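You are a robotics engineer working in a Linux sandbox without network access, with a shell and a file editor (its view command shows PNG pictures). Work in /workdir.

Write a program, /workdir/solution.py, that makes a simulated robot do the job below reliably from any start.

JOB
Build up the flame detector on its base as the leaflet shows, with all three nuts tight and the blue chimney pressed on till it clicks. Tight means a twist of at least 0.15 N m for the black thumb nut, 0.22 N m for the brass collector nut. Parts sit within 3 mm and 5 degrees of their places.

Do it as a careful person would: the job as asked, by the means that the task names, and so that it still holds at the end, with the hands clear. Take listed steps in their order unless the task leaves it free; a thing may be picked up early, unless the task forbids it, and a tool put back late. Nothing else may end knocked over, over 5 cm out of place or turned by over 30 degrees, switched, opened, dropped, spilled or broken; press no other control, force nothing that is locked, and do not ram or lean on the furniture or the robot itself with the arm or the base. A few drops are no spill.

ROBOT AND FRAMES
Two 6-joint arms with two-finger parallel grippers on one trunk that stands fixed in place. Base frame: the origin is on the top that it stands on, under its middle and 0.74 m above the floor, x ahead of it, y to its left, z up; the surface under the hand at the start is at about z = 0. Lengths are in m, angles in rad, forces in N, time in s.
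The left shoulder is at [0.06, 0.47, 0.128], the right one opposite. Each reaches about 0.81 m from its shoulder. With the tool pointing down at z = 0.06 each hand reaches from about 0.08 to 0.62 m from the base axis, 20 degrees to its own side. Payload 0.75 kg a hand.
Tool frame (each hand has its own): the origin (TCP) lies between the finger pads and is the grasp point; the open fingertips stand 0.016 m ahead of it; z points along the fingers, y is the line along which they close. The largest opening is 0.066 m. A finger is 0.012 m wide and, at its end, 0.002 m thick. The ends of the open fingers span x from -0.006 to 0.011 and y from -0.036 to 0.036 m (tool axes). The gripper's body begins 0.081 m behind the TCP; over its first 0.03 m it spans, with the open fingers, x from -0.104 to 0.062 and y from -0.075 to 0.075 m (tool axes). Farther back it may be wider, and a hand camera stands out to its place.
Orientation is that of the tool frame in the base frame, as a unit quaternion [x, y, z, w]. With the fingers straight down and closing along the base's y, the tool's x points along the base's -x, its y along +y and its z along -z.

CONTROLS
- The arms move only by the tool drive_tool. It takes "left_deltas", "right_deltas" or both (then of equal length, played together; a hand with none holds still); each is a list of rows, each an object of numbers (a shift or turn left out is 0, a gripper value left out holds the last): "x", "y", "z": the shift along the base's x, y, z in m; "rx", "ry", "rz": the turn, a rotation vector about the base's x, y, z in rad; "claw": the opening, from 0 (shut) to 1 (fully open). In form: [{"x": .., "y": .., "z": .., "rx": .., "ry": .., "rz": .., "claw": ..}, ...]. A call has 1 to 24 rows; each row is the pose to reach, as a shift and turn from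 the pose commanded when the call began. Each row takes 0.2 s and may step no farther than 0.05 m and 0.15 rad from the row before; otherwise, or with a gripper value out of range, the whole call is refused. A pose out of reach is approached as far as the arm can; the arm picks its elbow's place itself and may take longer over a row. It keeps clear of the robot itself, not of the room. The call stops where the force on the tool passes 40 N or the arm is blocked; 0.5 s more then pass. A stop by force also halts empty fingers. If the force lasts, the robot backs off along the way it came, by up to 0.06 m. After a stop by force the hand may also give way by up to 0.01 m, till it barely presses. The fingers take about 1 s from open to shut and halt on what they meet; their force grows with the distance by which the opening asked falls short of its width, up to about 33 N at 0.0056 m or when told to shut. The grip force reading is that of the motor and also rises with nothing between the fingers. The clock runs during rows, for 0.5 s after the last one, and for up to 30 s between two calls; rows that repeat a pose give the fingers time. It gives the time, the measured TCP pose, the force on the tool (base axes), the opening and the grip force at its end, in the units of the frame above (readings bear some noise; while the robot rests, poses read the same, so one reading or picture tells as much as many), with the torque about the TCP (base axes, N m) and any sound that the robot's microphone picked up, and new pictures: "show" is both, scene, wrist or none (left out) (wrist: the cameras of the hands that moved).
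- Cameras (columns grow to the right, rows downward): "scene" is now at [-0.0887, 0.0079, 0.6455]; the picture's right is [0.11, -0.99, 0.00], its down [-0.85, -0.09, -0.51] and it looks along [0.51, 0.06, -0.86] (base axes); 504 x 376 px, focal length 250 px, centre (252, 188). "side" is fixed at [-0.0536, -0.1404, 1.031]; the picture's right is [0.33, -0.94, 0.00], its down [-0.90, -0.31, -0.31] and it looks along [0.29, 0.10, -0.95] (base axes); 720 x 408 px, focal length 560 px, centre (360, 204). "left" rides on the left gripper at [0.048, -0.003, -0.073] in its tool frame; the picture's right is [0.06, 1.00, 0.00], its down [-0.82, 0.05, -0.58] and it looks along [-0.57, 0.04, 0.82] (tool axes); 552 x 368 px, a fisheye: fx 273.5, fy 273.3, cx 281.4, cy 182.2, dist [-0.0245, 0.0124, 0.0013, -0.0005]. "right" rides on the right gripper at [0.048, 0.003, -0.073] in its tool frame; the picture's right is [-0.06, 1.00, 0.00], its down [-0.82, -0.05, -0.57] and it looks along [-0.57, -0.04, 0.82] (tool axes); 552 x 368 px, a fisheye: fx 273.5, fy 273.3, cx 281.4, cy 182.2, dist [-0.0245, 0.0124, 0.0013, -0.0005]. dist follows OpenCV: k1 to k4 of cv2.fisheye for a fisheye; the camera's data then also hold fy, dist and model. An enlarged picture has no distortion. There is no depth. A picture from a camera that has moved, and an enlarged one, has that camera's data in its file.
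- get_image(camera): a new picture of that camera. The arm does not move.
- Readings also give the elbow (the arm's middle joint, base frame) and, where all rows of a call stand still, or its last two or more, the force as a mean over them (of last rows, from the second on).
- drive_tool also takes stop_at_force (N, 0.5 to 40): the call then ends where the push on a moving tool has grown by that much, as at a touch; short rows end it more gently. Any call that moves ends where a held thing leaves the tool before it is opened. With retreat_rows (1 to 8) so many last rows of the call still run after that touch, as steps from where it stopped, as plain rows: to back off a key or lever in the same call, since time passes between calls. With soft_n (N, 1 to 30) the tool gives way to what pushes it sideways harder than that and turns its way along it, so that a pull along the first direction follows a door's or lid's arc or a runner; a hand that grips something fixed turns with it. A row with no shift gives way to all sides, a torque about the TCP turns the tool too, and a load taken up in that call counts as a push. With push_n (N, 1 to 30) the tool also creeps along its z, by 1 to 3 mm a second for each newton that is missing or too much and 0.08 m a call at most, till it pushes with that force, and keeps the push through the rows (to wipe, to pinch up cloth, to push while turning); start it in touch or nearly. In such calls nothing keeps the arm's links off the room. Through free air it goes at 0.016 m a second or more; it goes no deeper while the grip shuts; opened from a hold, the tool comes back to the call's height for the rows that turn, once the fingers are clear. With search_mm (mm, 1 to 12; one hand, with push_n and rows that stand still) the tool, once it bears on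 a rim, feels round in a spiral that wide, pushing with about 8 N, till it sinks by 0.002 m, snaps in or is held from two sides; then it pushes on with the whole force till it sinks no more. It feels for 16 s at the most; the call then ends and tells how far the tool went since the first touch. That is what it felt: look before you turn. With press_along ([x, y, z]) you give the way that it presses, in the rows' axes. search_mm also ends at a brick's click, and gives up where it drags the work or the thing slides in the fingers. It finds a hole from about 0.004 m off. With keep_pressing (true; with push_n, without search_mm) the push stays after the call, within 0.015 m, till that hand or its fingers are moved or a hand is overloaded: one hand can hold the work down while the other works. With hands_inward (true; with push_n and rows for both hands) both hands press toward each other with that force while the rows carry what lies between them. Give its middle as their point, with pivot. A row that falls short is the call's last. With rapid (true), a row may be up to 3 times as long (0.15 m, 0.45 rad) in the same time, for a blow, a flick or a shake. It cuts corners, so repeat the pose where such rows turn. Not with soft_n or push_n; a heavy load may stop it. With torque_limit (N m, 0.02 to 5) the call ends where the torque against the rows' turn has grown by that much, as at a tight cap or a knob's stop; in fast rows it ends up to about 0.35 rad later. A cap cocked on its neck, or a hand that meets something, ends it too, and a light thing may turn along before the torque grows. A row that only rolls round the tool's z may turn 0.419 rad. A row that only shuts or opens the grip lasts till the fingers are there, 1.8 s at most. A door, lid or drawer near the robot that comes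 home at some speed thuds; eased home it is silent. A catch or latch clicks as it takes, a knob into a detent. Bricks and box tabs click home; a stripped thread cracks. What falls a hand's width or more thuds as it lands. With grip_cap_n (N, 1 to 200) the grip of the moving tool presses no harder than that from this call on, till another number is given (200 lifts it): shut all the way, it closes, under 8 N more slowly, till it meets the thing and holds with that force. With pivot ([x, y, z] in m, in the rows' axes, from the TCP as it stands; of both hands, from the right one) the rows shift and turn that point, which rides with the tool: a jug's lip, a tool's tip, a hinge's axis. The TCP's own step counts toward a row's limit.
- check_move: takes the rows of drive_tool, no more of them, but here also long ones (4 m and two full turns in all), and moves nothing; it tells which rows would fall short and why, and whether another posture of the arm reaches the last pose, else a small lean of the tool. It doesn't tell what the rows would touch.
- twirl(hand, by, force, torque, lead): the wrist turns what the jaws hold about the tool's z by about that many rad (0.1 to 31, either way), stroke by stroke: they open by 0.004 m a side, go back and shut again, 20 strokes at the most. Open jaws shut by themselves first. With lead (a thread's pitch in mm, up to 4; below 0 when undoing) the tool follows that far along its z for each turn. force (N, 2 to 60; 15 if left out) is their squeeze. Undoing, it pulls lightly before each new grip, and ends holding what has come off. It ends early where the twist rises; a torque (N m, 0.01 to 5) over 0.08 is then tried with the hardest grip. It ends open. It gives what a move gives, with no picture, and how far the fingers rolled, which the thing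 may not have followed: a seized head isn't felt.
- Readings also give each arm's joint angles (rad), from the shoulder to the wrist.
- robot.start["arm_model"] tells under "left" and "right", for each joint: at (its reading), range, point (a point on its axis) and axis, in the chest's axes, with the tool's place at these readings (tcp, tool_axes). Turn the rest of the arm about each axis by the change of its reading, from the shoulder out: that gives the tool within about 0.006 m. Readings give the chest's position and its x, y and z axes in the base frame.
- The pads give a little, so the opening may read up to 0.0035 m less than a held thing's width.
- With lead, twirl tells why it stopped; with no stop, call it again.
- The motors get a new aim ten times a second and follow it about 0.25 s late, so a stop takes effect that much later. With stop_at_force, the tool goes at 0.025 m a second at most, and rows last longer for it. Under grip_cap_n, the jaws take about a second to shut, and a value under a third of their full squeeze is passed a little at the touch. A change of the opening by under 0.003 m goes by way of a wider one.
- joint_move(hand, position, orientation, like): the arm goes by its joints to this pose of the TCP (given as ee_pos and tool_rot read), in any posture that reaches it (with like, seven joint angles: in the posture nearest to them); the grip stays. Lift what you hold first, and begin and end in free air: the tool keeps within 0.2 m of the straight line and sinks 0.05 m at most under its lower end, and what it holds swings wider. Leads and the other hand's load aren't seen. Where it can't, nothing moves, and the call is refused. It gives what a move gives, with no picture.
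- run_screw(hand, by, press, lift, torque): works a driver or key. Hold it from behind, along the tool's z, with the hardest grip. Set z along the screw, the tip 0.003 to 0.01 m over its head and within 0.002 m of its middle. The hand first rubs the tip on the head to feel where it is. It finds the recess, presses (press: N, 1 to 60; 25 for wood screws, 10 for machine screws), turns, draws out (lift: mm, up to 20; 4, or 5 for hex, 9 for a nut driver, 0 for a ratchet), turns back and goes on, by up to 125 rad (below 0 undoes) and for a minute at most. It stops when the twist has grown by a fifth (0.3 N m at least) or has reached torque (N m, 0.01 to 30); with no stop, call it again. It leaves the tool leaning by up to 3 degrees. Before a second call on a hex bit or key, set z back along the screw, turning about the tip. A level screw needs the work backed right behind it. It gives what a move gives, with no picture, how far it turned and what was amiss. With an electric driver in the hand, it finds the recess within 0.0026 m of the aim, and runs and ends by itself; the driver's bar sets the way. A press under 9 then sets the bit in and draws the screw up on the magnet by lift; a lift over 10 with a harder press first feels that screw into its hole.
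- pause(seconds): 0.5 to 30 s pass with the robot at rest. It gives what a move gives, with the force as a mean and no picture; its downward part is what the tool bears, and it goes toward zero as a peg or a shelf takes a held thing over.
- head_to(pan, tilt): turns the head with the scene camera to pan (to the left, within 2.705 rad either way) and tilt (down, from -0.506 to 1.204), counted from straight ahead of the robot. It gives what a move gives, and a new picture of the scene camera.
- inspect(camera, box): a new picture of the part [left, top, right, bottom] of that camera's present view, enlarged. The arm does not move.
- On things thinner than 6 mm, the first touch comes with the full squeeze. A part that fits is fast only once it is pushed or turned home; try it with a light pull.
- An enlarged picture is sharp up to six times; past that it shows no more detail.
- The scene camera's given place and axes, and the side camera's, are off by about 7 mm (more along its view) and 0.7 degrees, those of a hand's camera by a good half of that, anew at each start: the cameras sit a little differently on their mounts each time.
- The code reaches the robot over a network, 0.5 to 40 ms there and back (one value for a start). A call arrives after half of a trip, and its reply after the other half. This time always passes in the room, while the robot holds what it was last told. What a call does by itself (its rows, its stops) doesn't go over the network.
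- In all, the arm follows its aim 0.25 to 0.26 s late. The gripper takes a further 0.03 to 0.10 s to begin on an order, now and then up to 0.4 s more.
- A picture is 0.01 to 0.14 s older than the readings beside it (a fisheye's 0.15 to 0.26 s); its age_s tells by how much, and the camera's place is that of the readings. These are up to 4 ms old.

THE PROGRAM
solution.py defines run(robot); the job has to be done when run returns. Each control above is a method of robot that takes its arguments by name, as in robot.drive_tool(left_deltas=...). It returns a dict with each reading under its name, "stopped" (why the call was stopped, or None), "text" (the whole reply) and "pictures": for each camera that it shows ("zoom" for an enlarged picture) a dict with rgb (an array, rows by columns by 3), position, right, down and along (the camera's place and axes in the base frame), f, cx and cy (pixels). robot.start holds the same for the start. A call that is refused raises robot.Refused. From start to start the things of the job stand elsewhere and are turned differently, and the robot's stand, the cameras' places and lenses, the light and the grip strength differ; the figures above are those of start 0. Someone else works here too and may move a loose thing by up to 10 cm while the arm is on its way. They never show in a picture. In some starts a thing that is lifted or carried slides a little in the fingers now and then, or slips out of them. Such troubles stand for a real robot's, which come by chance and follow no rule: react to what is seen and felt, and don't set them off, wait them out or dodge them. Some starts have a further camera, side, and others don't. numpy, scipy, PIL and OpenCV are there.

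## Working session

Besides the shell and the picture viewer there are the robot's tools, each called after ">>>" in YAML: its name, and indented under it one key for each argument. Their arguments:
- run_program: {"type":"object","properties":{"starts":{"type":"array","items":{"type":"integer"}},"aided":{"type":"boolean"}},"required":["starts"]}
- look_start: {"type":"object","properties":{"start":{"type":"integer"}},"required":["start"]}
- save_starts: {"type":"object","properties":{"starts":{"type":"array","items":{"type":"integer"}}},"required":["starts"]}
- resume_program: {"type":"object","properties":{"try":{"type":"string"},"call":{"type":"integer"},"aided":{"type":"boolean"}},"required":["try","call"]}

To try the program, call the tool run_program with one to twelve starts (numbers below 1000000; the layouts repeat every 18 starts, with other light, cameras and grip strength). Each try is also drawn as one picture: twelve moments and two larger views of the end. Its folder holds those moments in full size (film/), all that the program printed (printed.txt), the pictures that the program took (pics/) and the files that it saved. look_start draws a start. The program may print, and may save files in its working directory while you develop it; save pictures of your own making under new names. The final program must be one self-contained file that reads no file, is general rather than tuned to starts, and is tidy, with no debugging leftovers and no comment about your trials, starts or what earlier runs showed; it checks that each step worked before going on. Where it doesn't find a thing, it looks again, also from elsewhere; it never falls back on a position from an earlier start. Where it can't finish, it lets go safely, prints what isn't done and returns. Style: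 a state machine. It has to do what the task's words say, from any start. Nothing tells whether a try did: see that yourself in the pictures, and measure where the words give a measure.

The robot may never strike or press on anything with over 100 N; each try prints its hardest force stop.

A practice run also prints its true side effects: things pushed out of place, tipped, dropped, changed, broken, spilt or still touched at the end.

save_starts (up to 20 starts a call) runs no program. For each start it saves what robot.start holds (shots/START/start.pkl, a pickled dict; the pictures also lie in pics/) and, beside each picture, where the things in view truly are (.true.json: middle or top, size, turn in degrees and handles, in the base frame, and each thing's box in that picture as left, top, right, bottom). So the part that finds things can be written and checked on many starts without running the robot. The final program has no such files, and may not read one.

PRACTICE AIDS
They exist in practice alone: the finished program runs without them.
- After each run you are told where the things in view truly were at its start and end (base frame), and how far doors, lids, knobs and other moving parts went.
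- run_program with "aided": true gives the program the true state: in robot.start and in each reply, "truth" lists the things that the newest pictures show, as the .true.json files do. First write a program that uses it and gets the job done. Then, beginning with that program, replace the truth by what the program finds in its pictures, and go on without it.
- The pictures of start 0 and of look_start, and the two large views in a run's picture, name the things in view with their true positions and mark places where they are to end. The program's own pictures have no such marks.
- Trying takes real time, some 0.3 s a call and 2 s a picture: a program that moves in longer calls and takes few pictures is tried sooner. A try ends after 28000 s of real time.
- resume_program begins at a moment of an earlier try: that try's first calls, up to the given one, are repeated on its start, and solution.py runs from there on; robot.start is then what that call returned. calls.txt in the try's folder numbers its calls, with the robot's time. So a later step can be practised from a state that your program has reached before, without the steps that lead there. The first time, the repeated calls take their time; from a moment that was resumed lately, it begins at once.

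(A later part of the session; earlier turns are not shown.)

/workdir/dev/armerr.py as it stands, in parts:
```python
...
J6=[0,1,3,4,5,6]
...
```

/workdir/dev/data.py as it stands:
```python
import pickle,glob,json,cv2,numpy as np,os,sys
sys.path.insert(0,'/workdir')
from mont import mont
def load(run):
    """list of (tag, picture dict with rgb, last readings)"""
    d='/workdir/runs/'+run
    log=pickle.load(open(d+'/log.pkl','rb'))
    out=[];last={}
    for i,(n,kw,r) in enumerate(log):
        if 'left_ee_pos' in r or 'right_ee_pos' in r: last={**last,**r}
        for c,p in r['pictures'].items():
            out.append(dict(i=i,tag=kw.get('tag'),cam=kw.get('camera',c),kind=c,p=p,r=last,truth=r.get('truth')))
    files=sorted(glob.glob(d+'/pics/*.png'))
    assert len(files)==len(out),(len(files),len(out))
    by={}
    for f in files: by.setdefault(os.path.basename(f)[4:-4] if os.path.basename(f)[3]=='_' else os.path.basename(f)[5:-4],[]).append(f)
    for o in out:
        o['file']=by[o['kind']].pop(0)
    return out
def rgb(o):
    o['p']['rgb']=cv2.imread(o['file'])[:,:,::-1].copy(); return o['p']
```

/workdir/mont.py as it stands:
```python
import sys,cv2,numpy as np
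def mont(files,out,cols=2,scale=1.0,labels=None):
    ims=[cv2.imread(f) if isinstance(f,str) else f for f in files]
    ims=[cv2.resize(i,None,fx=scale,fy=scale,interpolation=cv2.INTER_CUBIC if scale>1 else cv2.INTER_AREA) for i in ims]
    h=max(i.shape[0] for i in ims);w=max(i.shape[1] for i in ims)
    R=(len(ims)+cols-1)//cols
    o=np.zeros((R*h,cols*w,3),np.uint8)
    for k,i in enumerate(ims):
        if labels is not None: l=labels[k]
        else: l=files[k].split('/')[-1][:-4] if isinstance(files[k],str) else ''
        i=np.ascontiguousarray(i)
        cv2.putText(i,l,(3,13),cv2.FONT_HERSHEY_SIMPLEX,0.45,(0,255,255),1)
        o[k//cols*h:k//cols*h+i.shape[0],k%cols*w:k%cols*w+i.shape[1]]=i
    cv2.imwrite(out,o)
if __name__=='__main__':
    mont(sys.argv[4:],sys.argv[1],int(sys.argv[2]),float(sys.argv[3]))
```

```bash
cd /workdir; cat dev/e4.py; cat dev/m_parts.py; cat dev/m_base2.py; cat dev/dimfit.py; cat dev/armerr3.py; cat dev/armerr.py
```

```text
J6=[0,1,3,4,5,6]
class Chain:
    def __init__(s,start,h):
        m=start['arm_model'][h]; c=np.array(start['chest position'])
        s.at=np.array(m['at'])[J6]; s.pt=np.array(m['point'])[J6]+c; s.ax=np.array([unit(a) for a in np.array(m['axis'])[J6]])
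        s.T0=pose(np.array(m['tcp'])+c,Rotation.from_matrix(np.array(m['tool_axes']).T).as_matrix())
    def fk(s,q):
        T=np.eye(4); P=[];A=[]
        for a,p,d in zip(s.ax,s.pt,q-s.at):
            P.append(apply(T,p));A.append(T[:3,:3]@a)
            R=rot(a*d); T=T@pose(p-R@p,R)
        T=T@s.T0; P=np.array(P);A=np.array(A)
        return T,np.r_[np.cross(A,T[:3,3]-P).T,A.T]
def run(robot):
    x=Xp(robot)
    try: main(x)
    finally: x.save()
def aim_box(p,pts,m=15):
    uv=project(p,pts); lo=uv.min(0)-m; hi=uv.max(0)+m
    lo=np.clip(lo,0,[500,330]); hi=np.clip(hi,lo+30,[552,368])
    return [lo[0],lo[1],hi[0],hi[1]]
def camfor(x,h):
    p0=x.robot.start['pictures'][h]; a=np.array(x.robot.start[h+'_ee_pos']); R0=Rot.from_quat(x.robot.start[h+'_tool_rot']).as_matrix()
    b,R=x.pose(h); D=R@R0.T
    return dict(p0,position=b+D@(p0['position']-a),right=D@p0['right'],down=D@p0['down'],along=D@p0['along'])
def jmove(x,h,ch,dqs,tag=None,**kw):
    q=np.array(x.last[h+'_joint angles'])[J6]; T0=ch.fk(q)[0]
    rows=[dict(zip(('x','y','z','rx','ry','rz'),map(float,gap(T0,ch.fk(q+d)[0])))) for d in dqs]
    return x.call('drive_tool',tag=(tag,dqs[-1]),**{h+'_deltas':rows},**kw)
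def main(x):
    TT={t['name']:t for t in x.robot.start['truth']}
    B=np.array(TT['detector base']['centre'])+[0,0,0.012]
    C=B+np.array([[a,b,0] for a in(-.04,.04) for b in(-.07,.07)])
    x.go('left',[0.25,0.45,0.25],DOWN); x.go('right',[0.25,-0.45,0.25],DOWN)
    for h in('left','right'):
        sg=1 if h=='left' else -1
        x.go(h,[0.15,sg*0.2,0.15],Rz(-sg*2.2)@DOWN)
        for c in (1,0.55,0.2,1):
            x.shift(h,claw=c,hold=3); x.zoom(h,[160,90,400,250],'fingers')
        x.go(h,[0.25,sg*0.45,0.25],DOWN)
    h='left' if B[1]>0.03 else 'right'; sg=1 if h=='left' else -1
    ch=Chain(x.robot.start,h)
    # gripper shape in the scene camera
    p=x.pic('scene')
    for yaw in(0,1.57):
        P=np.array([0.25,sg*0.15,0.17]); R=rv([0,-0.6,0])@Rz(-sg*yaw)@DOWN
        x.go(h,P,R,hold=2); x.shift(h,claw=0.45,hold=3)
        x.zoom('scene',box_at(project(p,P-R[:,2]*0.04)[0],126,94,504,376),'shape')
    x.go(h,[0.25,sg*0.15,0.17],DOWN,claw=1)
    x.go(h,B+[0.015,0,0.065],DOWN,fix=1)
    for j in range(6):
        e=np.eye(6)[j]*0.04
        for s,n in((1,3),(-2,6),(2,6),(-1,3)):
            jmove(x,h,ch,[e*s*k/n for k in list(range(1,n+1))+[n]],'band')
    rng=np.random.default_rng(0)
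    q=np.array(x.last[h+'_joint angles'])[J6]; J=ch.fk(q)[1]
    down=np.linalg.solve(J,[0,0,-0.012,0,0,0]); sgn=np.where(np.abs(down)>0.002,np.sign(down),1); back=-sgn*np.maximum(np.abs(down),0.03)
    print('down',down,'back',back)
    for i in range(12):
        d=np.r_[rng.uniform(-1,1,3)*0.0015*(i>2),0,0,0]; dq=np.linalg.solve(J,d)
        jmove(x,h,ch,[dq+back*f for f in(0.6,1,1,0.7,0.4,0.15,0,0,0)],'again')
        x.zoom(h,aim_box(camfor(x,h),C),'again')
    for i in range(6):
        x.shift(h,[0,0,-0.004],step=0.002,hold=2); x.zoom(h,aim_box(camfor(x,h),C),'down')
    for i in range(3):
        x.call('pause',seconds=1); x.zoom(h,aim_box(camfor(x,h),C),'wait')
    x.shift(h,[0,0,0.08])
    x.go(h,[0.25,sg*0.45,0.25],DOWN)
    h='left'
    t=TT['detector housing']; c=np.array(t['centre'])+[0,0,0.022]
    for tl in(0,-0.4):
        R=Rz(-0.5)@rv([0,tl,0])@DOWN
        x.go(h,c-R@np.array([-0.008,0,0.045]),R,hold=2); x.zoom(h,aim_box(camfor(x,h),[c],55),'housing')
    x.shift(h,[0,0,0.06])
    t=TT['red gasket']; c=np.array(t['centre'])
    R=Rz(0)@rv([0,-0.7,0])@DOWN
    x.go(h,c-R@np.array([-0.008,0,0.1]),R,hold=2); x.zoom(h,aim_box(camfor(x,h),[c],90),'gasket')
    x.shift(h,[0,0,0.06])
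    print('wall',time.time()-x.t0)
from dimfit import *
import sys
def ins(P): 
    R,r,H,c,d=P['R'],P['r'],P['H'],P['c'],P['d']
    return Body(Turned([(r+d,0),(R-c,0),(R,c),(R,H-c),(R-c,H),(r+d,H),(r,H-d),(r,d)]))
def thumb(P): return Body(Turned([(P['r'],0),(P['hub'],0),(P['hub'],P['h1']),(P['R'],P['h1']),(P['R'],P['H']),(P['ring'],P['H']),(P['r'],P['H'])]))
def brass(P): return Body(Turned([(P['ri'],0),(P['R0'],0),(P['R0'],P['h1']),(P['R'],P['h1']),(P['R'],P['H']),(P['r'],P['H']),(P['r'],P['h2']),(P['ri'],P['h2'],0)]))
def chim(P): return Body(Turned([(P['r'],0),(P['R0'],0),(P['R0'],P['h1']),(P['R'],P['h2']),(P['R'],P['H']-P['c']),(P['R']-P['c'],P['H']),(P['r'],P['H'])]))
def tube(P): return Body(Turned([(P['r'],0),(P['R0'],0),(P['R0'],P['h1']),(P['F'],P['h1']),(P['F'],P['h2']),(P['R'],P['h2']),(P['R'],P['H']),(P['r'],P['H'])]))
def jet(P): return Body(Turned([(0,0),(P['R0'],0),(P['R0'],P['h1']),(0,P['h1'])]),Prism(hexagon(P['hex']),P['h1'],P['h2']),Turned([(0,P['h2']),(P['t0'],P['h2']),(P['t'],P['H']),(0,P['H'])]))
def gasket(P): return Body(Prism(rectangle(P['x0'],P['x1'],-P['y'],P['y']),0,2,[(P['hx'],P['hy'],P['hr']),(P['hx'],-P['hy'],P['hr']),(0,0,P['cr'])],foot_shows=False))
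def housing(P):
    return Body(Prism(rectangle(P['x0'],P['x1'],-P['y'],P['y']),0,P['t'],[(P['hx'],P['hy'],P['hr']),(P['hx'],-P['hy'],P['hr'])]),
       Turned([(P['r'],P['t'],0),(P['R'],P['t']),(P['R'],P['H']-P['c']),(P['R']-P['c'],P['H']),(P['r']+P['d'],P['H']),(P['r'],P['H']-P['d'])]),Screen(Prism(rectangle(-32,-12,-5,5),17,30)))
M={'white insulator':(ins,dict(R=11,r=6.2,H=12,c=0.5,d=1),dict(R=0,c=.3,d=.3)),
 'black thumb nut':(thumb,dict(R=10.8,r=3,H=14,hub=7,h1=4,ring=4.2),dict(H=0)),
 'brass collector nut':(brass,dict(R=18.5,R0=17.5,r=7,ri=15,H=34,h1=14,h2=30),dict(H=0)),
 'blue chimney':(chim,dict(R=10,R0=12,r=6.2,H=28,h1=4,h2=6,c=0.5),dict(R0=0,c=.3)),
 'collector tube':(tube,dict(R=6,R0=6,r=5,F=10.5,H=65,h1=37,h2=39),dict(H=0)),
 'flame jet':(jet,dict(R0=3,hex=5.7,h1=20,h2=31,H=40,t0=2,t=1.3),dict(H=0)),
 'red gasket':(gasket,dict(x0=-23,x1=23,y=58,hx=8,hy=48,hr=4,cr=9),dict(y=0)),
 'detector housing':(housing,dict(x0=-25,x1=25,y=58,hx=8,hy=48,hr=3.7,t=5,r=11.3,R=15,H=52,c=1,d=1),dict(y=0,c=.3,d=.3))}
def guesses(v,t,H):
    c=np.array(t['centre']); tl=t['tilt']*DEG; G=[]
    big=t['size'][0]>0.1
    if big: Rs=[rot(Z*(t['yaw']+90)*DEG)]
    elif t['name']=='flame jet': Rs=[rot(Z*a*DEG) for a in range(0,60,10)]
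    elif tl==0: Rs=[np.eye(3)]
    else: Rs=[rot(level(a*DEG)*tl) for a in range(0,360,10)]
    for R in Rs:
        G+=nearer_and_farther(v,pose(c-R@Z*H/2*MM,R),(0.86,0.93,1,1.07))
    return G
if __name__=='__main__':
  ims=[]
  for n in sys.argv[1:]:
    name=[k for k in M if n in k][0]; make,P,sig=M[name]; V=[];Ts=[]
    for s in (0,4,6,7,8):
        L=load(f'005_start{s}'); truth=pickle.load(open(f'/workdir/runs/005_start{s}/log.pkl','rb'))[0][2]['truth']
        for o in L:
            if o['tag']!=name: continue
            v=view_of(o); t=min([t for t in truth if t['name']==name],key=lambda t:np.linalg.norm(v.project(np.array(t['centre']))-276))
            f=locate(v,make(P),guesses(v,t,P.get('H',2)),0.025,spread(0.02,0.15),keep=6); v.cache={}
            if f.support>0.25: V.append(v);Ts.append(f.T)
    print(name)
    P,Ts=dimfit(make,P,{'*':1.5,**sig},V,Ts,(10,8,8,6,6,4,4,3,3,2,2))
    idx=np.linspace(0,len(V)-1,5).astype(int)
    for i in idx:
        im=draw(V[i],[(make(P),Ts[i])]); px=outline(V[i],make(P),Ts[i])[1]; c=(px.min(0)+px.max(0))/2; s=max(np.ptp(px,axis=0))*1.15
        ims.append(cv2.warpAffine(im,np.c_[np.eye(2)*315/s,157-c*315/s],(315,315),flags=cv2.INTER_CUBIC))
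  mont(ims,'/tmp/'+sys.argv[1]+'.png',5,1)
from dimfit import *
def make(P):
    stud=Turned([(0,P['H']),(P['sr'],P['H']),(P['sr'],P['st']-P['sc']),(P['sr']-P['sc'],P['st']),(0,P['st'])])
    boss=Turned([(P['bi'],P['H'],0),(P['br'],P['H']),(P['br'],P['bt']-P['bc']),(P['br']-P['bc'],P['bt']),(P['bi']+P['ic'],P['bt']),(P['bi'],P['bt']-P['ic'])])
    fit_=Screen(Prism(rectangle(-43,-20,-6,6),16,30))
    return Body(Prism(rectangle(P['px0'],P['px1'],-P['py'],P['py']),P['pb'],P['pt']),Prism(rectangle(P['x0'],P['x1'],-P['y'],P['y']),P['pt'],P['H']),
       (stud,at(P['sx'],P['sy'])),(stud,at(P['sx'],-P['sy'])),boss,(fit_,at(0,28)),(fit_,at(0,-28)))
P=dict(H=40,st=57,sc=1,sr=3,bi=3.3,br=8,bt=48,bc=0.4,ic=1,px0=-45,px1=45,py=80,pt=10,pb=0,x0=-25,x1=25,y=60,sx=8,sy=48)
if __name__=='__main__':
    V=[];Ts=[];O=[]
    for run,by in(('004_start0',0.06),('004_start1',-0.04)):
        for o in load(run):
            if o['tag'] in('wide','small'):
                v=view_of(o); T0=pose([0.255,by,0])
                G=[nudged(T,np.r_[0,0,0,0,0,a]) for T in nearer_and_farther(v,T0) for a in(-0.05,0,0.05)]
                f=locate(v,make(P),G,0.03,spread(0.02,0.1))
                v.cache={}; v.light=None
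                O.append(dict(run=run,o={**o,'p':{k:x for k,x in o['p'].items() if k!='rgb'}},T=f.T,s=f.support,T0=T0)); o['p'].pop('rgb')
    pickle.dump(O,open('base_fits.pkl','wb'))
    print(np.round([o['s'] for o in O],2))
    S=[o for o in O if o['o']['tag']=='wide' and o['s']>0.6][::2]
    V=[view_of(o['o']) for o in S]
    P,Ts=dimfit(make,P,{'*':2,'y':0,'H':0,'sc':0.2,'bc':0.1,'ic':0.2},V,[o['T'] for o in S],(4,3,3,2,2,2))
    mont([draw(v,[(make(P),T)]) for v,T in list(zip(V,Ts))[:6]],'/tmp/a.png',3,0.95)
import sys
from data import *
for f in ('a_geometry','c_vision'): exec(open(f'/workdir/src/{f}.py').read())
def view_of(o): p=rgb(o); return View(p,camera_pose(p))
def draw(view,items,scale=1,screens=()):
    im=cv2.resize(view.rgb[:,:,::-1],None,fx=scale,fy=scale,interpolation=cv2.INTER_CUBIC).copy()
    for k,(body,T) in enumerate(items):
        _,px,n=outline(view,body,T,screens,step=4)
        if len(px)==0: continue
        off,cl=nearest_edges(view,px,n,2)
        for p,o,c in zip(px,off,cl):
            q=(p+0.5)*scale-0.5
            cv2.circle(im,(int(q[0]*16),int(q[1]*16)),12,(0,255,0) if c>0.4 and abs(o)<1 else (0,0,255),-1,cv2.LINE_AA,4)
    return im
def dimfit(make,P,sig,views,Ts,reaches,belief=None,screens=None):
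    names=[n for n in P if sig.get(n,sig['*'])>0]; P=dict(P); P0=dict(P); Ts=list(Ts)
    belief=spread(0.05,0.5) if belief is None else belief
    for reach in reaches:
        body=make(P); bodies=[make({**P,n:P[n]+1e-4}) for n in names]
        A=np.diag([1/sig.get(n,sig['*'])**2 for n in names]); b=A@np.array([P0[n]-P[n] for n in names]); sup=[]
        for k,v in enumerate(views):
            sc=screens[k] if screens else ()
            f=fit([v],body,Ts[k],belief,sc,reaches=(reach,)); T=Ts[k]=f.T; sup.append(f.support)
            eye=apply(inv(T),v.eye); sp=5*max(v.depth(T[:3,3]),0.03)/v.f
            all0,_=body.edges(eye,sp); W=apply(T,all0)
            pts,px,nn=outline(v,body,T,sc)
            from scipy.spatial import cKDTree
            idx=cKDTree(W).query(pts)[1]
            off,cl=nearest_edges(v,px,nn,reach); sh=pixel_shifts(v,pts,nn)
            Jp=np.c_[sh,np.cross(pts-T[:3,3],sh)]
            Jd=[]
            for bb in bodies:
                a1=bb.edges(eye,sp)[0]
                Jd.append(((a1-all0)[idx]@T[:3,:3].T*sh).sum(1)/1e-4 if len(a1)==len(all0) else np.zeros(len(idx)))
            Jd=np.array(Jd).T; w=cl/(1+(off/(0.45*reach))**2)**2/1.5**2
            Hpp=Jp.T@(w[:,None]*Jp)+belief; Hpd=Jp.T@(w[:,None]*Jd); K=np.linalg.solve(Hpp,Hpd)
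            A+=Jd.T@(w[:,None]*Jd)-Hpd.T@K; b+=Jd.T@(w*off)-K.T@(Jp.T@(w*off))
        d=np.linalg.solve(A,b)
        for n,x in zip(names,d): P[n]+=x
    sd=np.sqrt(np.diag(np.linalg.inv(A)))
    print('support',np.round(sup,2)); print({n:f'{P[n]:.2f}~{s:.2f}' for n,s in zip(names,sd)})
    return P,Ts
from armerr import *
from scipy.optimize import least_squares
def torques(ch,q):
    T,J,P,A=ch.fk(q)
    # masses: upper arm, forearm, wrist, gripper
    pts=[((P[1]+P[2])/2,0.8,1),((P[2]+P[3])/2,0.32,2),((P[3]+P[4])/2,0.41,3),(apply(T,[0.006,0,-0.125]),0.75,5)]
    tau=np.zeros(6)
    for c,m,last in pts:
        for j in range(last+1): tau[j]+=np.cross(c-P[j],[0,0,-9.81*m])@A[j]
    return tau
D={}
for run in('004_start0','004_start1'):
    log=pickle.load(open(f'/workdir/runs/{run}/log.pkl','rb')); start=log[0][2]
    for h in('right','left'):
        ch=Chain(start,h); S=[]
        for o in O:
            if o['run']!=run or o['o']['cam']!=h or o['o']['tag']!='wide' or o['s']<0.55: continue
            r=o['o']['r']; q=np.array(r[h+'_joint angles'])[J6]; Tr=tool(r,h); Tf,J,P,A=ch.fk(q)
            qp=[np.array(x[2][h+'_joint angles'])[J6] for x in log[:o['o']['i']] if h+'_joint angles' in x[2]][-2]
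            Tt=o['T0']@inv(o['T'])@Tr; e=gap(Tr,Tt); R=Tr[:3,:3]
            M=np.block([[R,np.zeros((3,3))],[np.zeros((3,3)),R]])
            S.append(dict(e=e,J=J,M=M,tau=torques(ch,q),dirn=np.tanh((q-qp)/0.02),q=q))
        D[run,h]=S
W=np.r_[1e3,1e3,1e3,[3/DEG]*3]
def trial(name,feat,show=True):
    print('==',name)
    for k,S in D.items():
        A=np.vstack([np.hstack([s['M']]+[s['J']*f[None,:] for f in feat(s)])*W[:,None] for s in S]); b=np.concatenate([s['e']*W for s in S])
        lam=np.r_[[1/0.004]*3,[1/(0.4*DEG)]*3,[1/(3*DEG)]*(A.shape[1]-6)]*0.7
        x=np.linalg.solve(A.T@A+np.diag(lam**2),A.T@b); res=((b-A@x).reshape(-1,6)/W)
        print(k,'rms mm',np.round(res[:,:3].std(0)*1e3,1),'deg',np.round(res[:,3:].std(0)/DEG,2))
        if show: print('   mount',np.round(x[:3]*1e3,1),np.round(x[3:6]/DEG,1),*[np.round(v/DEG,1) for v in x[6:].reshape(-1,6)])
if __name__=='__main__':
    one=np.ones(6)
    trial('offset',lambda s:[one])
    trial('offset+tau',lambda s:[one,s['tau']])
    trial('offset+tau+sign',lambda s:[one,s['tau'],np.tanh(s['tau']/0.03)])
    trial('offset+tau+dir',lambda s:[one,s['tau'],s['dirn']])
    trial('offset+tau+sign+dir',lambda s:[one,s['tau'],np.tanh(s['tau']/0.03),s['dirn']])
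    print(np.array([s['tau'] for s in D['004_start0','left']]))
from dimfit import *
np.set_printoptions(linewidth=200,precision=2,suppress=True)
O=pickle.load(open('base_fits.pkl','rb'))
J6=[0,1,3,4,5,6]
def tool(r,h): return pose(r[h+'_ee_pos'],Rotation.from_quat(r[h+'_tool_rot']).as_matrix())
class Chain:
    def __init__(s,start,h):
        m=start['arm_model'][h]; c=np.array(start['chest position'])
        s.at=np.array(m['at'])[J6]; s.pt=np.array(m['point'])[J6]+c; s.ax=np.array([unit(a) for a in np.array(m['axis'])[J6]])
        s.T0=pose(np.array(m['tcp'])+c,Rotation.from_matrix(np.array(m['tool_axes']).T).as_matrix())
    def fk(s,q):
        T=np.eye(4); P=[];A=[]
        for a,p,d in zip(s.ax,s.pt,q-s.at):
            P.append(apply(T,p));A.append(T[:3,:3]@a)
            R=rot(a*d); T=T@pose(p-R@p,R)
        T=T@s.T0; P=np.array(P);A=np.array(A)
        return T,np.r_[np.cross(A,T[:3,3]-P).T,A.T],P,A
if __name__=='__main__':
  for run in('004_start0','004_start1'):
    start=pickle.load(open(f'/workdir/runs/{run}/log.pkl','rb'))[0][2]
    for h in('right','left'):
        ch=Chain(start,h); print(run,h)
        for o in O:
            if o['run']!=run or o['o']['cam']!=h or o['o']['tag']!='wide': continue
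            r=o['o']['r']; q=np.array(r[h+'_joint angles'])[J6]; Tr=tool(r,h); Tf,J,_,_=ch.fk(q)
            Tt=o['T0']@inv(o['T'])@Tr
            e=gap(Tr,Tt)
            print('q',q,'fk',np.round(np.linalg.norm(gap(Tr,Tf)[:3])*1e3,1),'err mm',np.round(e[:3]*1e3,1),'deg',np.round(e[3:]/DEG,1),'dq',np.round(np.linalg.solve(J,e)/DEG,1))
```

```bash
cd /workdir; cat runs/006_start0/printed.txt | head -50; cut -c1-150 runs/006_start0/calls.txt | head -100; ls runs/006_start0/pics
```

```text
down [-5.35513285e-10  1.08958989e-02  2.40189501e-02 -1.19139982e-07
 -3.49148492e-02  3.45464918e-06] back [-0.03       -0.03       -0.03       -0.03        0.03491485 -0.03      ]
wall 224.29561948776245
1 3.2 s drive_tool
2 5.3 s drive_tool
3 9.6 s drive_tool
4 10.9 s drive_tool
5 10.9 s inspect
6 12.7 s drive_tool
7 12.7 s inspect
8 14.4 s drive_tool
9 14.4 s inspect
10 16.4 s drive_tool
11 16.4 s inspect
12 20.7 s drive_tool
13 25.0 s drive_tool
14 26.3 s drive_tool
15 26.3 s inspect
16 28.0 s drive_tool
17 28.1 s inspect
18 29.6 s drive_tool
19 29.6 s inspect
20 31.5 s drive_tool
21 31.5 s inspect
22 35.9 s drive_tool
23 35.9 s get_image
24 39.0 s drive_tool
25 40.7 s drive_tool
26 40.7 s inspect
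27 44.4 s drive_tool
28 45.8 s drive_tool
29 45.8 s inspect
30 49.1 s drive_tool
31 50.4 s drive_tool
32 51.1 s drive_tool
33 52.4 s drive_tool
34 54.4 s drive_tool
35 56.3 s drive_tool
36 57.6 s drive_tool
37 58.9 s drive_tool
38 60.8 s drive_tool
39 62.8 s drive_tool
40 64.1 s drive_tool
41 65.4 s drive_tool
42 67.3 s drive_tool
43 69.2 s drive_tool
44 70.5 s drive_tool
45 71.9 s drive_tool
46 73.8 s drive_tool
47 75.7 s drive_tool
48 77.0 s drive_tool
49 78.4 s drive_tool
50 80.3 s drive_tool
51 82.2 s drive_tool
52 83.5 s drive_tool
53 84.8 s drive_tool
54 86.8 s drive_tool
55 88.7 s drive_tool
56 90.0 s drive_tool
57 92.3 s drive_tool
58 92.3 s inspect
59 94.7 s drive_tool
60 94.7 s inspect
61 97.0 s drive_tool
62 97.0 s inspect
63 99.4 s drive_tool
64 99.4 s inspect
65 101.7 s drive_tool
66 101.7 s inspect
67 104.0 s drive_tool
68 104.0 s inspect
69 106.4 s drive_tool
70 106.4 s inspect
71 108.7 s drive_tool
72 108.7 s inspect
73 111.0 s drive_tool
74 111.1 s inspect
75 113.4 s drive_tool
76 113.4 s inspect
77 115.7 s drive_tool
78 115.7 s inspect
79 118.1 s drive_tool
80 118.1 s inspect
81 119.4 s drive_tool
82 119.4 s inspect
83 120.7 s drive_tool
84 120.7 s inspect
85 122.1 s drive_tool
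86 122.1 s inspect
87 123.4 s drive_tool
88 123.4 s inspect
89 124.7 s drive_tool
90 124.8 s inspect
91 126.1 s drive_tool
92 126.1 s inspect
93 127.6 s pause
94 127.6 s inspect
95 129.1 s pause
96 129.1 s inspect
97 130.7 s pause
98 130.7 s inspect
99 131.8 s drive_tool
100 135.1 s drive_tool
000_left.json
000_left.png
000_right.json
000_right.png
000_scene.json
000_scene.png
000_side.json
000_side.png
007_zoom.json
007_zoom.png
009_zoom.json
009_zoom.png
011_zoom.json
011_zoom.png
014_zoom.json
014_zoom.png
019_zoom.json
019_zoom.png
021_zoom.json
021_zoom.png
023_zoom.json
023_zoom.png
026_zoom.json
026_zoom.png
028_scene.json
028_scene.png
031_zoom.json
031_zoom.png
035_zoom.json
035_zoom.png
071_zoom.json
071_zoom.png
074_zoom.json
074_zoom.png
076_zoom.json
076_zoom.png
078_zoom.json
078_zoom.png
081_zoom.json
081_zoom.png
083_zoom.json
083_zoom.png
085_zoom.json
085_zoom.png
088_zoom.json
088_zoom.png
090_zoom.json
090_zoom.png
092_zoom.json
092_zoom.png
095_zoom.json
095_zoom.png
097_zoom.json
097_zoom.png
099_zoom.json
099_zoom.png
101_zoom.json
101_zoom.png
104_zoom.json
104_zoom.png
106_zoom.json
106_zoom.png
108_zoom.json
108_zoom.png
110_zoom.json
110_zoom.png
112_zoom.json
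112_zoom.png
115_zoom.json
115_zoom.png
117_zoom.json
117_zoom.png
122_zoom.json
122_zoom.png
124_zoom.json
124_zoom.png
127_zoom.json
127_zoom.png
```

```bash
cd /workdir/dev; cat > /tmp/v1.py <<'E'
import sys; sys.path.insert(0,'/workdir/dev')
from data import *
ims=[]
for s in (0,3):
    L=load(f'006_start{s}')
    F=[o for o in L if o['tag']=='fingers']
    for o in F[:3]+F[4:5]: 
        ims.append(o['file']); print(o['cam'],o['r'][o['cam']+'_grip_width'],o['p']['f'],o['p']['cx'],o['p']['cy'])
mont(ims,'/tmp/a.png',4,0.72)
ims=[]
for s in (0,3):
    L=load(f'006_start{s}')
    ims+=[o['file'] for o in L if o['tag']=='shape']
mont(ims,'/tmp/b.png',2,1.3)
E
python3 /tmp/v1.py
```

```text
left 0.066 559.3 279.6 305.7
left 0.036 559.3 279.6 305.7
left 0.013 559.3 279.6 305.7
right 0.0662 559.3 279.6 305.7
left 0.0661 559.3 279.6 305.7
left 0.0362 559.3 279.6 305.7
left 0.013 559.3 279.6 305.7
right 0.066 559.3 279.6 305.7
```

View /tmp/a.png

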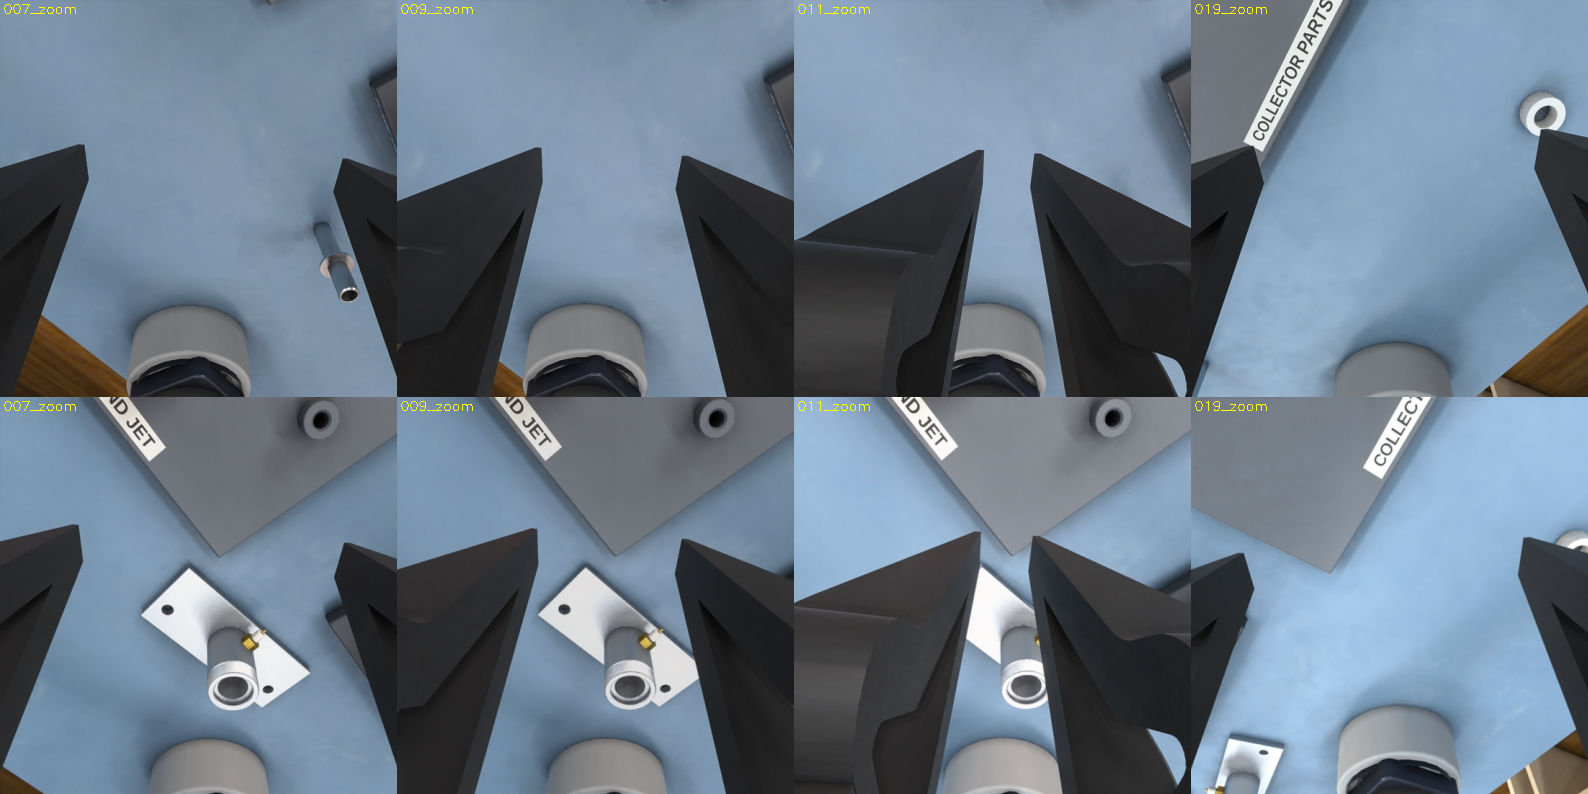

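View /tmp/b.png

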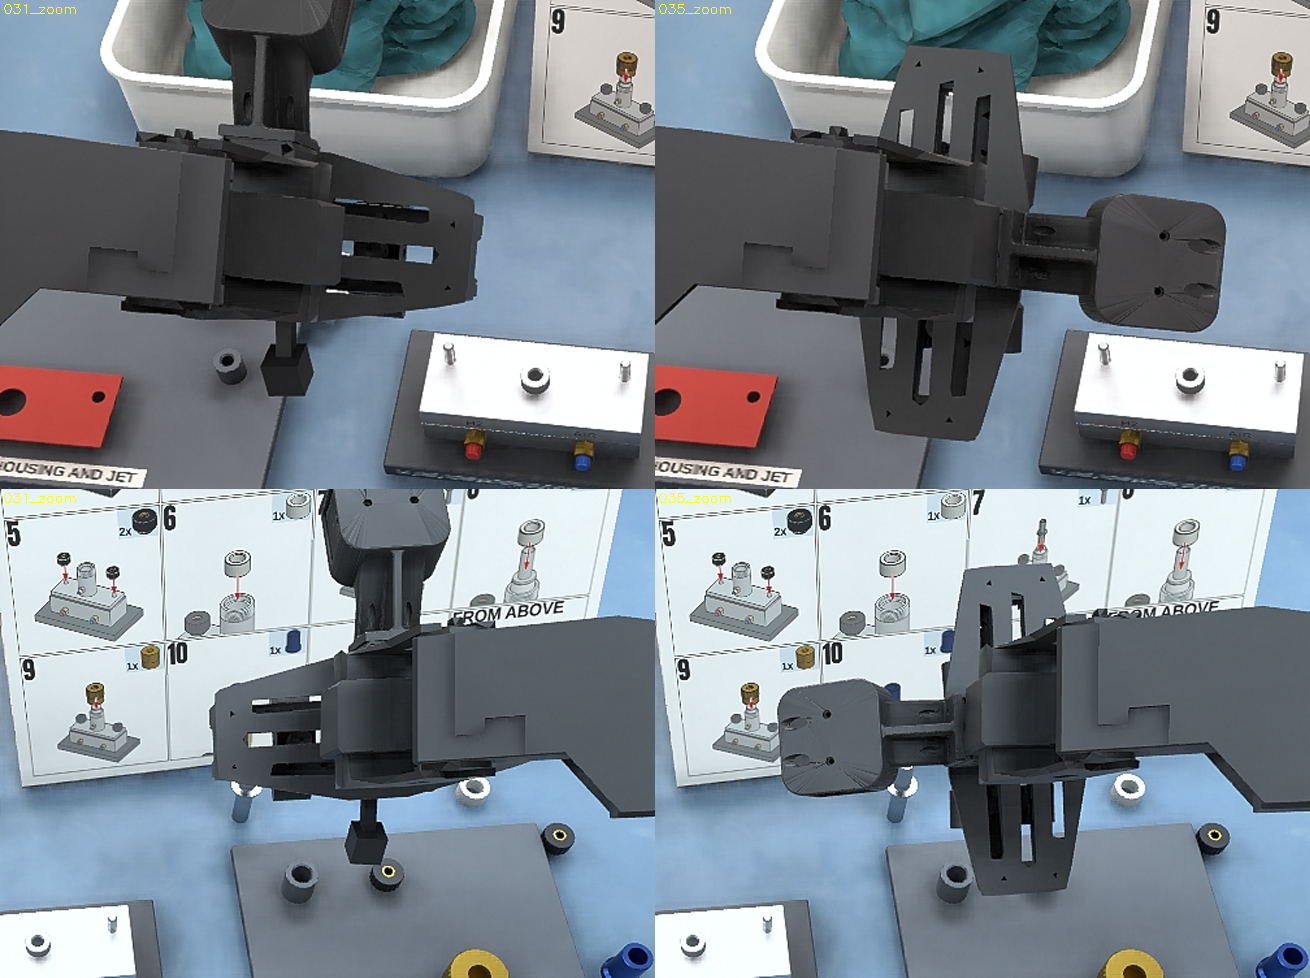

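```bash
cd /workdir/dev; cat > band.py <<'E'
from armerr import *
from m_base2 import make,P
for s in (0,1,3,5,9,11):
    log=pickle.load(open(f'/workdir/runs/006_start{s}/log.pkl','rb')); start=log[0][2]
    idx=[i for i,(n,kw,r) in enumerate(log) if isinstance(kw.get('tag'),tuple)]
    h='left' if 'left_deltas' in log[idx[0]][1] else 'right'
    print('start',s,h,np.array(log[idx[0]][2][h+'_joint angles'])[J6])
    prev=None; rows=[]
    for i,(n,kw,r) in enumerate(log):
        if h+'_joint angles' not in r: continue
        q=np.array(r[h+'_joint angles'])[J6]
        if isinstance(kw.get('tag'),tuple): rows.append((kw['tag'][0],kw['tag'][1],q-prev,r[h+'_contact_force']))
        prev=q
    B=[r for r in rows if r[0]=='band']
    for j in range(6):
        print(' j',j,[int(round(1e3*(b[2][j]-b[1][j]))) for b in B[4*j:4*j+4]],'others',[int(round(1e3*np.abs(np.delete(b[2],j)).max())) for b in B[4*j:4*j+4]])
    if s in(0,1):
      for r in rows:
        if r[0]=='again': print('  again',np.round(r[1]*1e3),np.round((r[2]-r[1])*1e3),r[3])
E
python3 band.py
```

```text
start 0 left [1.14 0.4  1.43 0.   1.31 1.1 ]
 j 0 [4, 7, -9, 5] others [2, 4, 3, 2]
 j 1 [-5, 27, -31, 28] others [4, 4, 5, 4]
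 j 2 [-2, 7, -9, 9] others [7, 3, 2, 3]
 j 3 [-2, 5, -3, 1] others [2, 2, 2, 2]
 j 4 [4, 1, -6, 8] others [2, 3, 5, 0]
 j 5 [2, 8, -12, 9] others [5, 2, 1, 1]
  again [-0.  0.  0.  0.  0. -0.] [ -4. -14.  -7.   2.   2. -11.] [0.1, -0.4, 2.0]
  again [-0.  0.  0.  0.  0. -0.] [ 0. -1.  3. -2. -5.  0.] [0.9, 0.3, 1.9]
  again [-0.  0.  0.  0.  0. -0.] [ 0. -4.  4.  2.  0.  0.] [-0.1, -1.1, 2.1]
  again [-3.  1.  4. -0. -5. -3.] [ 0.  3. -1. -4.  2.  2.] [0.0, 0.3, 0.0]
  again [ -1.   5. -11.  -0.   5.  -1.] [ 1. -0.  1.  2. -2. -1.] [-0.2, 0.1, 1.6]
  again [ 1. -5.  7.  0. -2.  1.] [-1.  1. -4. -0.  0. -3.] [0.0, -0.4, 2.5]
  again [ 1.  1.  3.  0. -4.  1.] [ 2. -1.  2. -2.  1.  3.] [1.0, -1.3, 2.7]
  again [ 2. -4.  4.  0. -1.  2.] [-2. -1.  3. -0. -6.  1.] [-0.6, 0.2, 2.3]
  again [-0.  0. -5. -0.  5. -0.] [-2.  2.  0.  2.  4. -2.] [-1.2, 0.9, 0.9]
  again [-3.  0. -2. -0.  2. -3.] [ 0. -0. -3.  0.  3.  0.] [0.3, -1.1, 1.4]
  again [-1.  3. -1. -0. -2. -1.] [ 3. -3.  4.  0. -2.  3.] [0.6, -0.7, 1.4]
  again [-1.  1. -0. -0. -1. -1.] [-5.  2. -7.  2.  6. -6.] [0.5, 0.0, 0.7]
start 1 right [1.15 0.46 1.32 0.01 1.35 1.12]
 j 0 [-1, 5, -4, 2] others [7, 4, 2, 2]
 j 1 [-6, 26, -31, 31] others [4, 4, 4, 4]
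 j 2 [2, 12, -12, 10] others [8, 4, 2, 4]
 j 3 [-7, 12, -8, 7] others [5, 7, 5, 3]
 j 4 [-1, 11, -17, 19] others [2, 2, 2, 3]
 j 5 [-4, 5, -3, 5] others [10, 2, 3, 7]
  again [ 0. -0. -0.  0.  0. -0.] [ -2. -16. -12.  -7.   3.  -3.] [0.8, 0.6, 3.1]
  again [ 0. -0. -0.  0.  0. -0.] [ 0. -3. 11.  1. -9. -2.] [0.2, 0.4, 2.4]
  again [ 0. -0. -0.  0.  0. -0.] [ 2.  3. -7. -1.  7. -2.] [0.8, 2.0, 2.7]
  again [-2.  6. -5. -0. -1. -2.] [-1.  1.  1.  1.  1.  1.] [0.1, -0.2, 1.2]
  again [-3. -3.  3. -0.  0. -3.] [ 1.  0.  2. -1. -3.  1.] [1.2, 2.1, 1.9]
  again [ 3.  2. -3.  0.  2.  3.] [ 0. -1. -2. -2.  1. -1.] [0.3, 0.6, 2.7]
  again [ 1. -1.  6.  0. -5.  1.] [-2. -0.  1.  2. -3. -3.] [1.1, 1.3, 2.1]
  again [ 3. -0. -1.  0.  1.  3.] [ 0. -2. -1. -2. -0.  4.] [0.2, 1.3, 2.0]
  again [-1. -2. -2. -0.  4. -1.] [-1.  2.  1.  3.  0. -3.] [0.7, 1.8, 2.6]
  again [-2.  4. -8. -0.  4. -2.] [ 1. -1. -3.  0.  3.  1.] [0.2, 0.1, 1.9]
  again [-1.  1.  3. -0. -3. -1.] [ 1.  3. -1. -3.  1.  1.] [0.8, 1.0, 2.7]
  again [-1.  2. -1. -0. -1. -1.] [-3.  0. -1.  5.  1. -3.] [0.4, 1.3, 2.6]
start 3 right [1.28 0.56 1.16 0.   1.43 1.25]
 j 0 [-3, 8, -8, 8] others [7, 2, 2, 3]
 j 1 [-12, 33, -38, 34] others [9, 7, 8, 4]
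 j 2 [-1, 12, -7, 7] others [7, 2, 2, 2]
 j 3 [-2, 7, -10, 6] others [7, 2, 4, 4]
 j 4 [-7, 3, -5, 3] others [0, 2, 3, 2]
 j 5 [-6, 10, -10, 8] others [3, 0, 3, 2]
start 5 right [1.16 0.46 1.32 0.   1.35 1.12]
 j 0 [4, 3, -7, 5] others [5, 2, 2, 2]
 j 1 [-7, 34, -38, 35] others [3, 5, 10, 3]
 j 2 [2, 3, -8, 5] others [11, 2, 2, 6]
 j 3 [-4, 11, -12, 12] others [6, 1, 3, 5]
 j 4 [-1, 5, -3, 8] others [6, 2, 3, 2]
 j 5 [-2, 9, -9, 5] others [3, 4, 2, 0]
start 9 right [1.29 0.56 1.15 0.   1.43 1.26]
 j 0 [2, 0, -5, 8] others [11, 7, 6, 4]
 j 1 [-9, 35, -36, 33] others [2, 4, 9, 7]
 j 2 [1, 6, -6, 10] others [7, 5, 5, 3]
 j 3 [-2, 7, -10, 8] others [4, 7, 5, 2]
 j 4 [-5, 8, -8, 8] others [3, 2, 1, 1]
 j 5 [-8, 6, 2, 4] others [3, 3, 10, 3]
start 11 left [1.13 0.4  1.43 0.01 1.31 1.09]
 j 0 [-9, 8, -8, 7] others [4, 3, 2, 2]
 j 1 [-7, 34, -38, 25] others [2, 7, 7, 0]
 j 2 [-7, 8, -12, 21] others [2, 7, 3, 4]
 j 3 [-7, 9, -4, 7] others [5, 7, 3, 2]
 j 4 [-8, 5, -2, 5] others [5, 2, 2, 2]
 j 5 [1, 2, -10, 7] others [4, 2, 4, 2]
```

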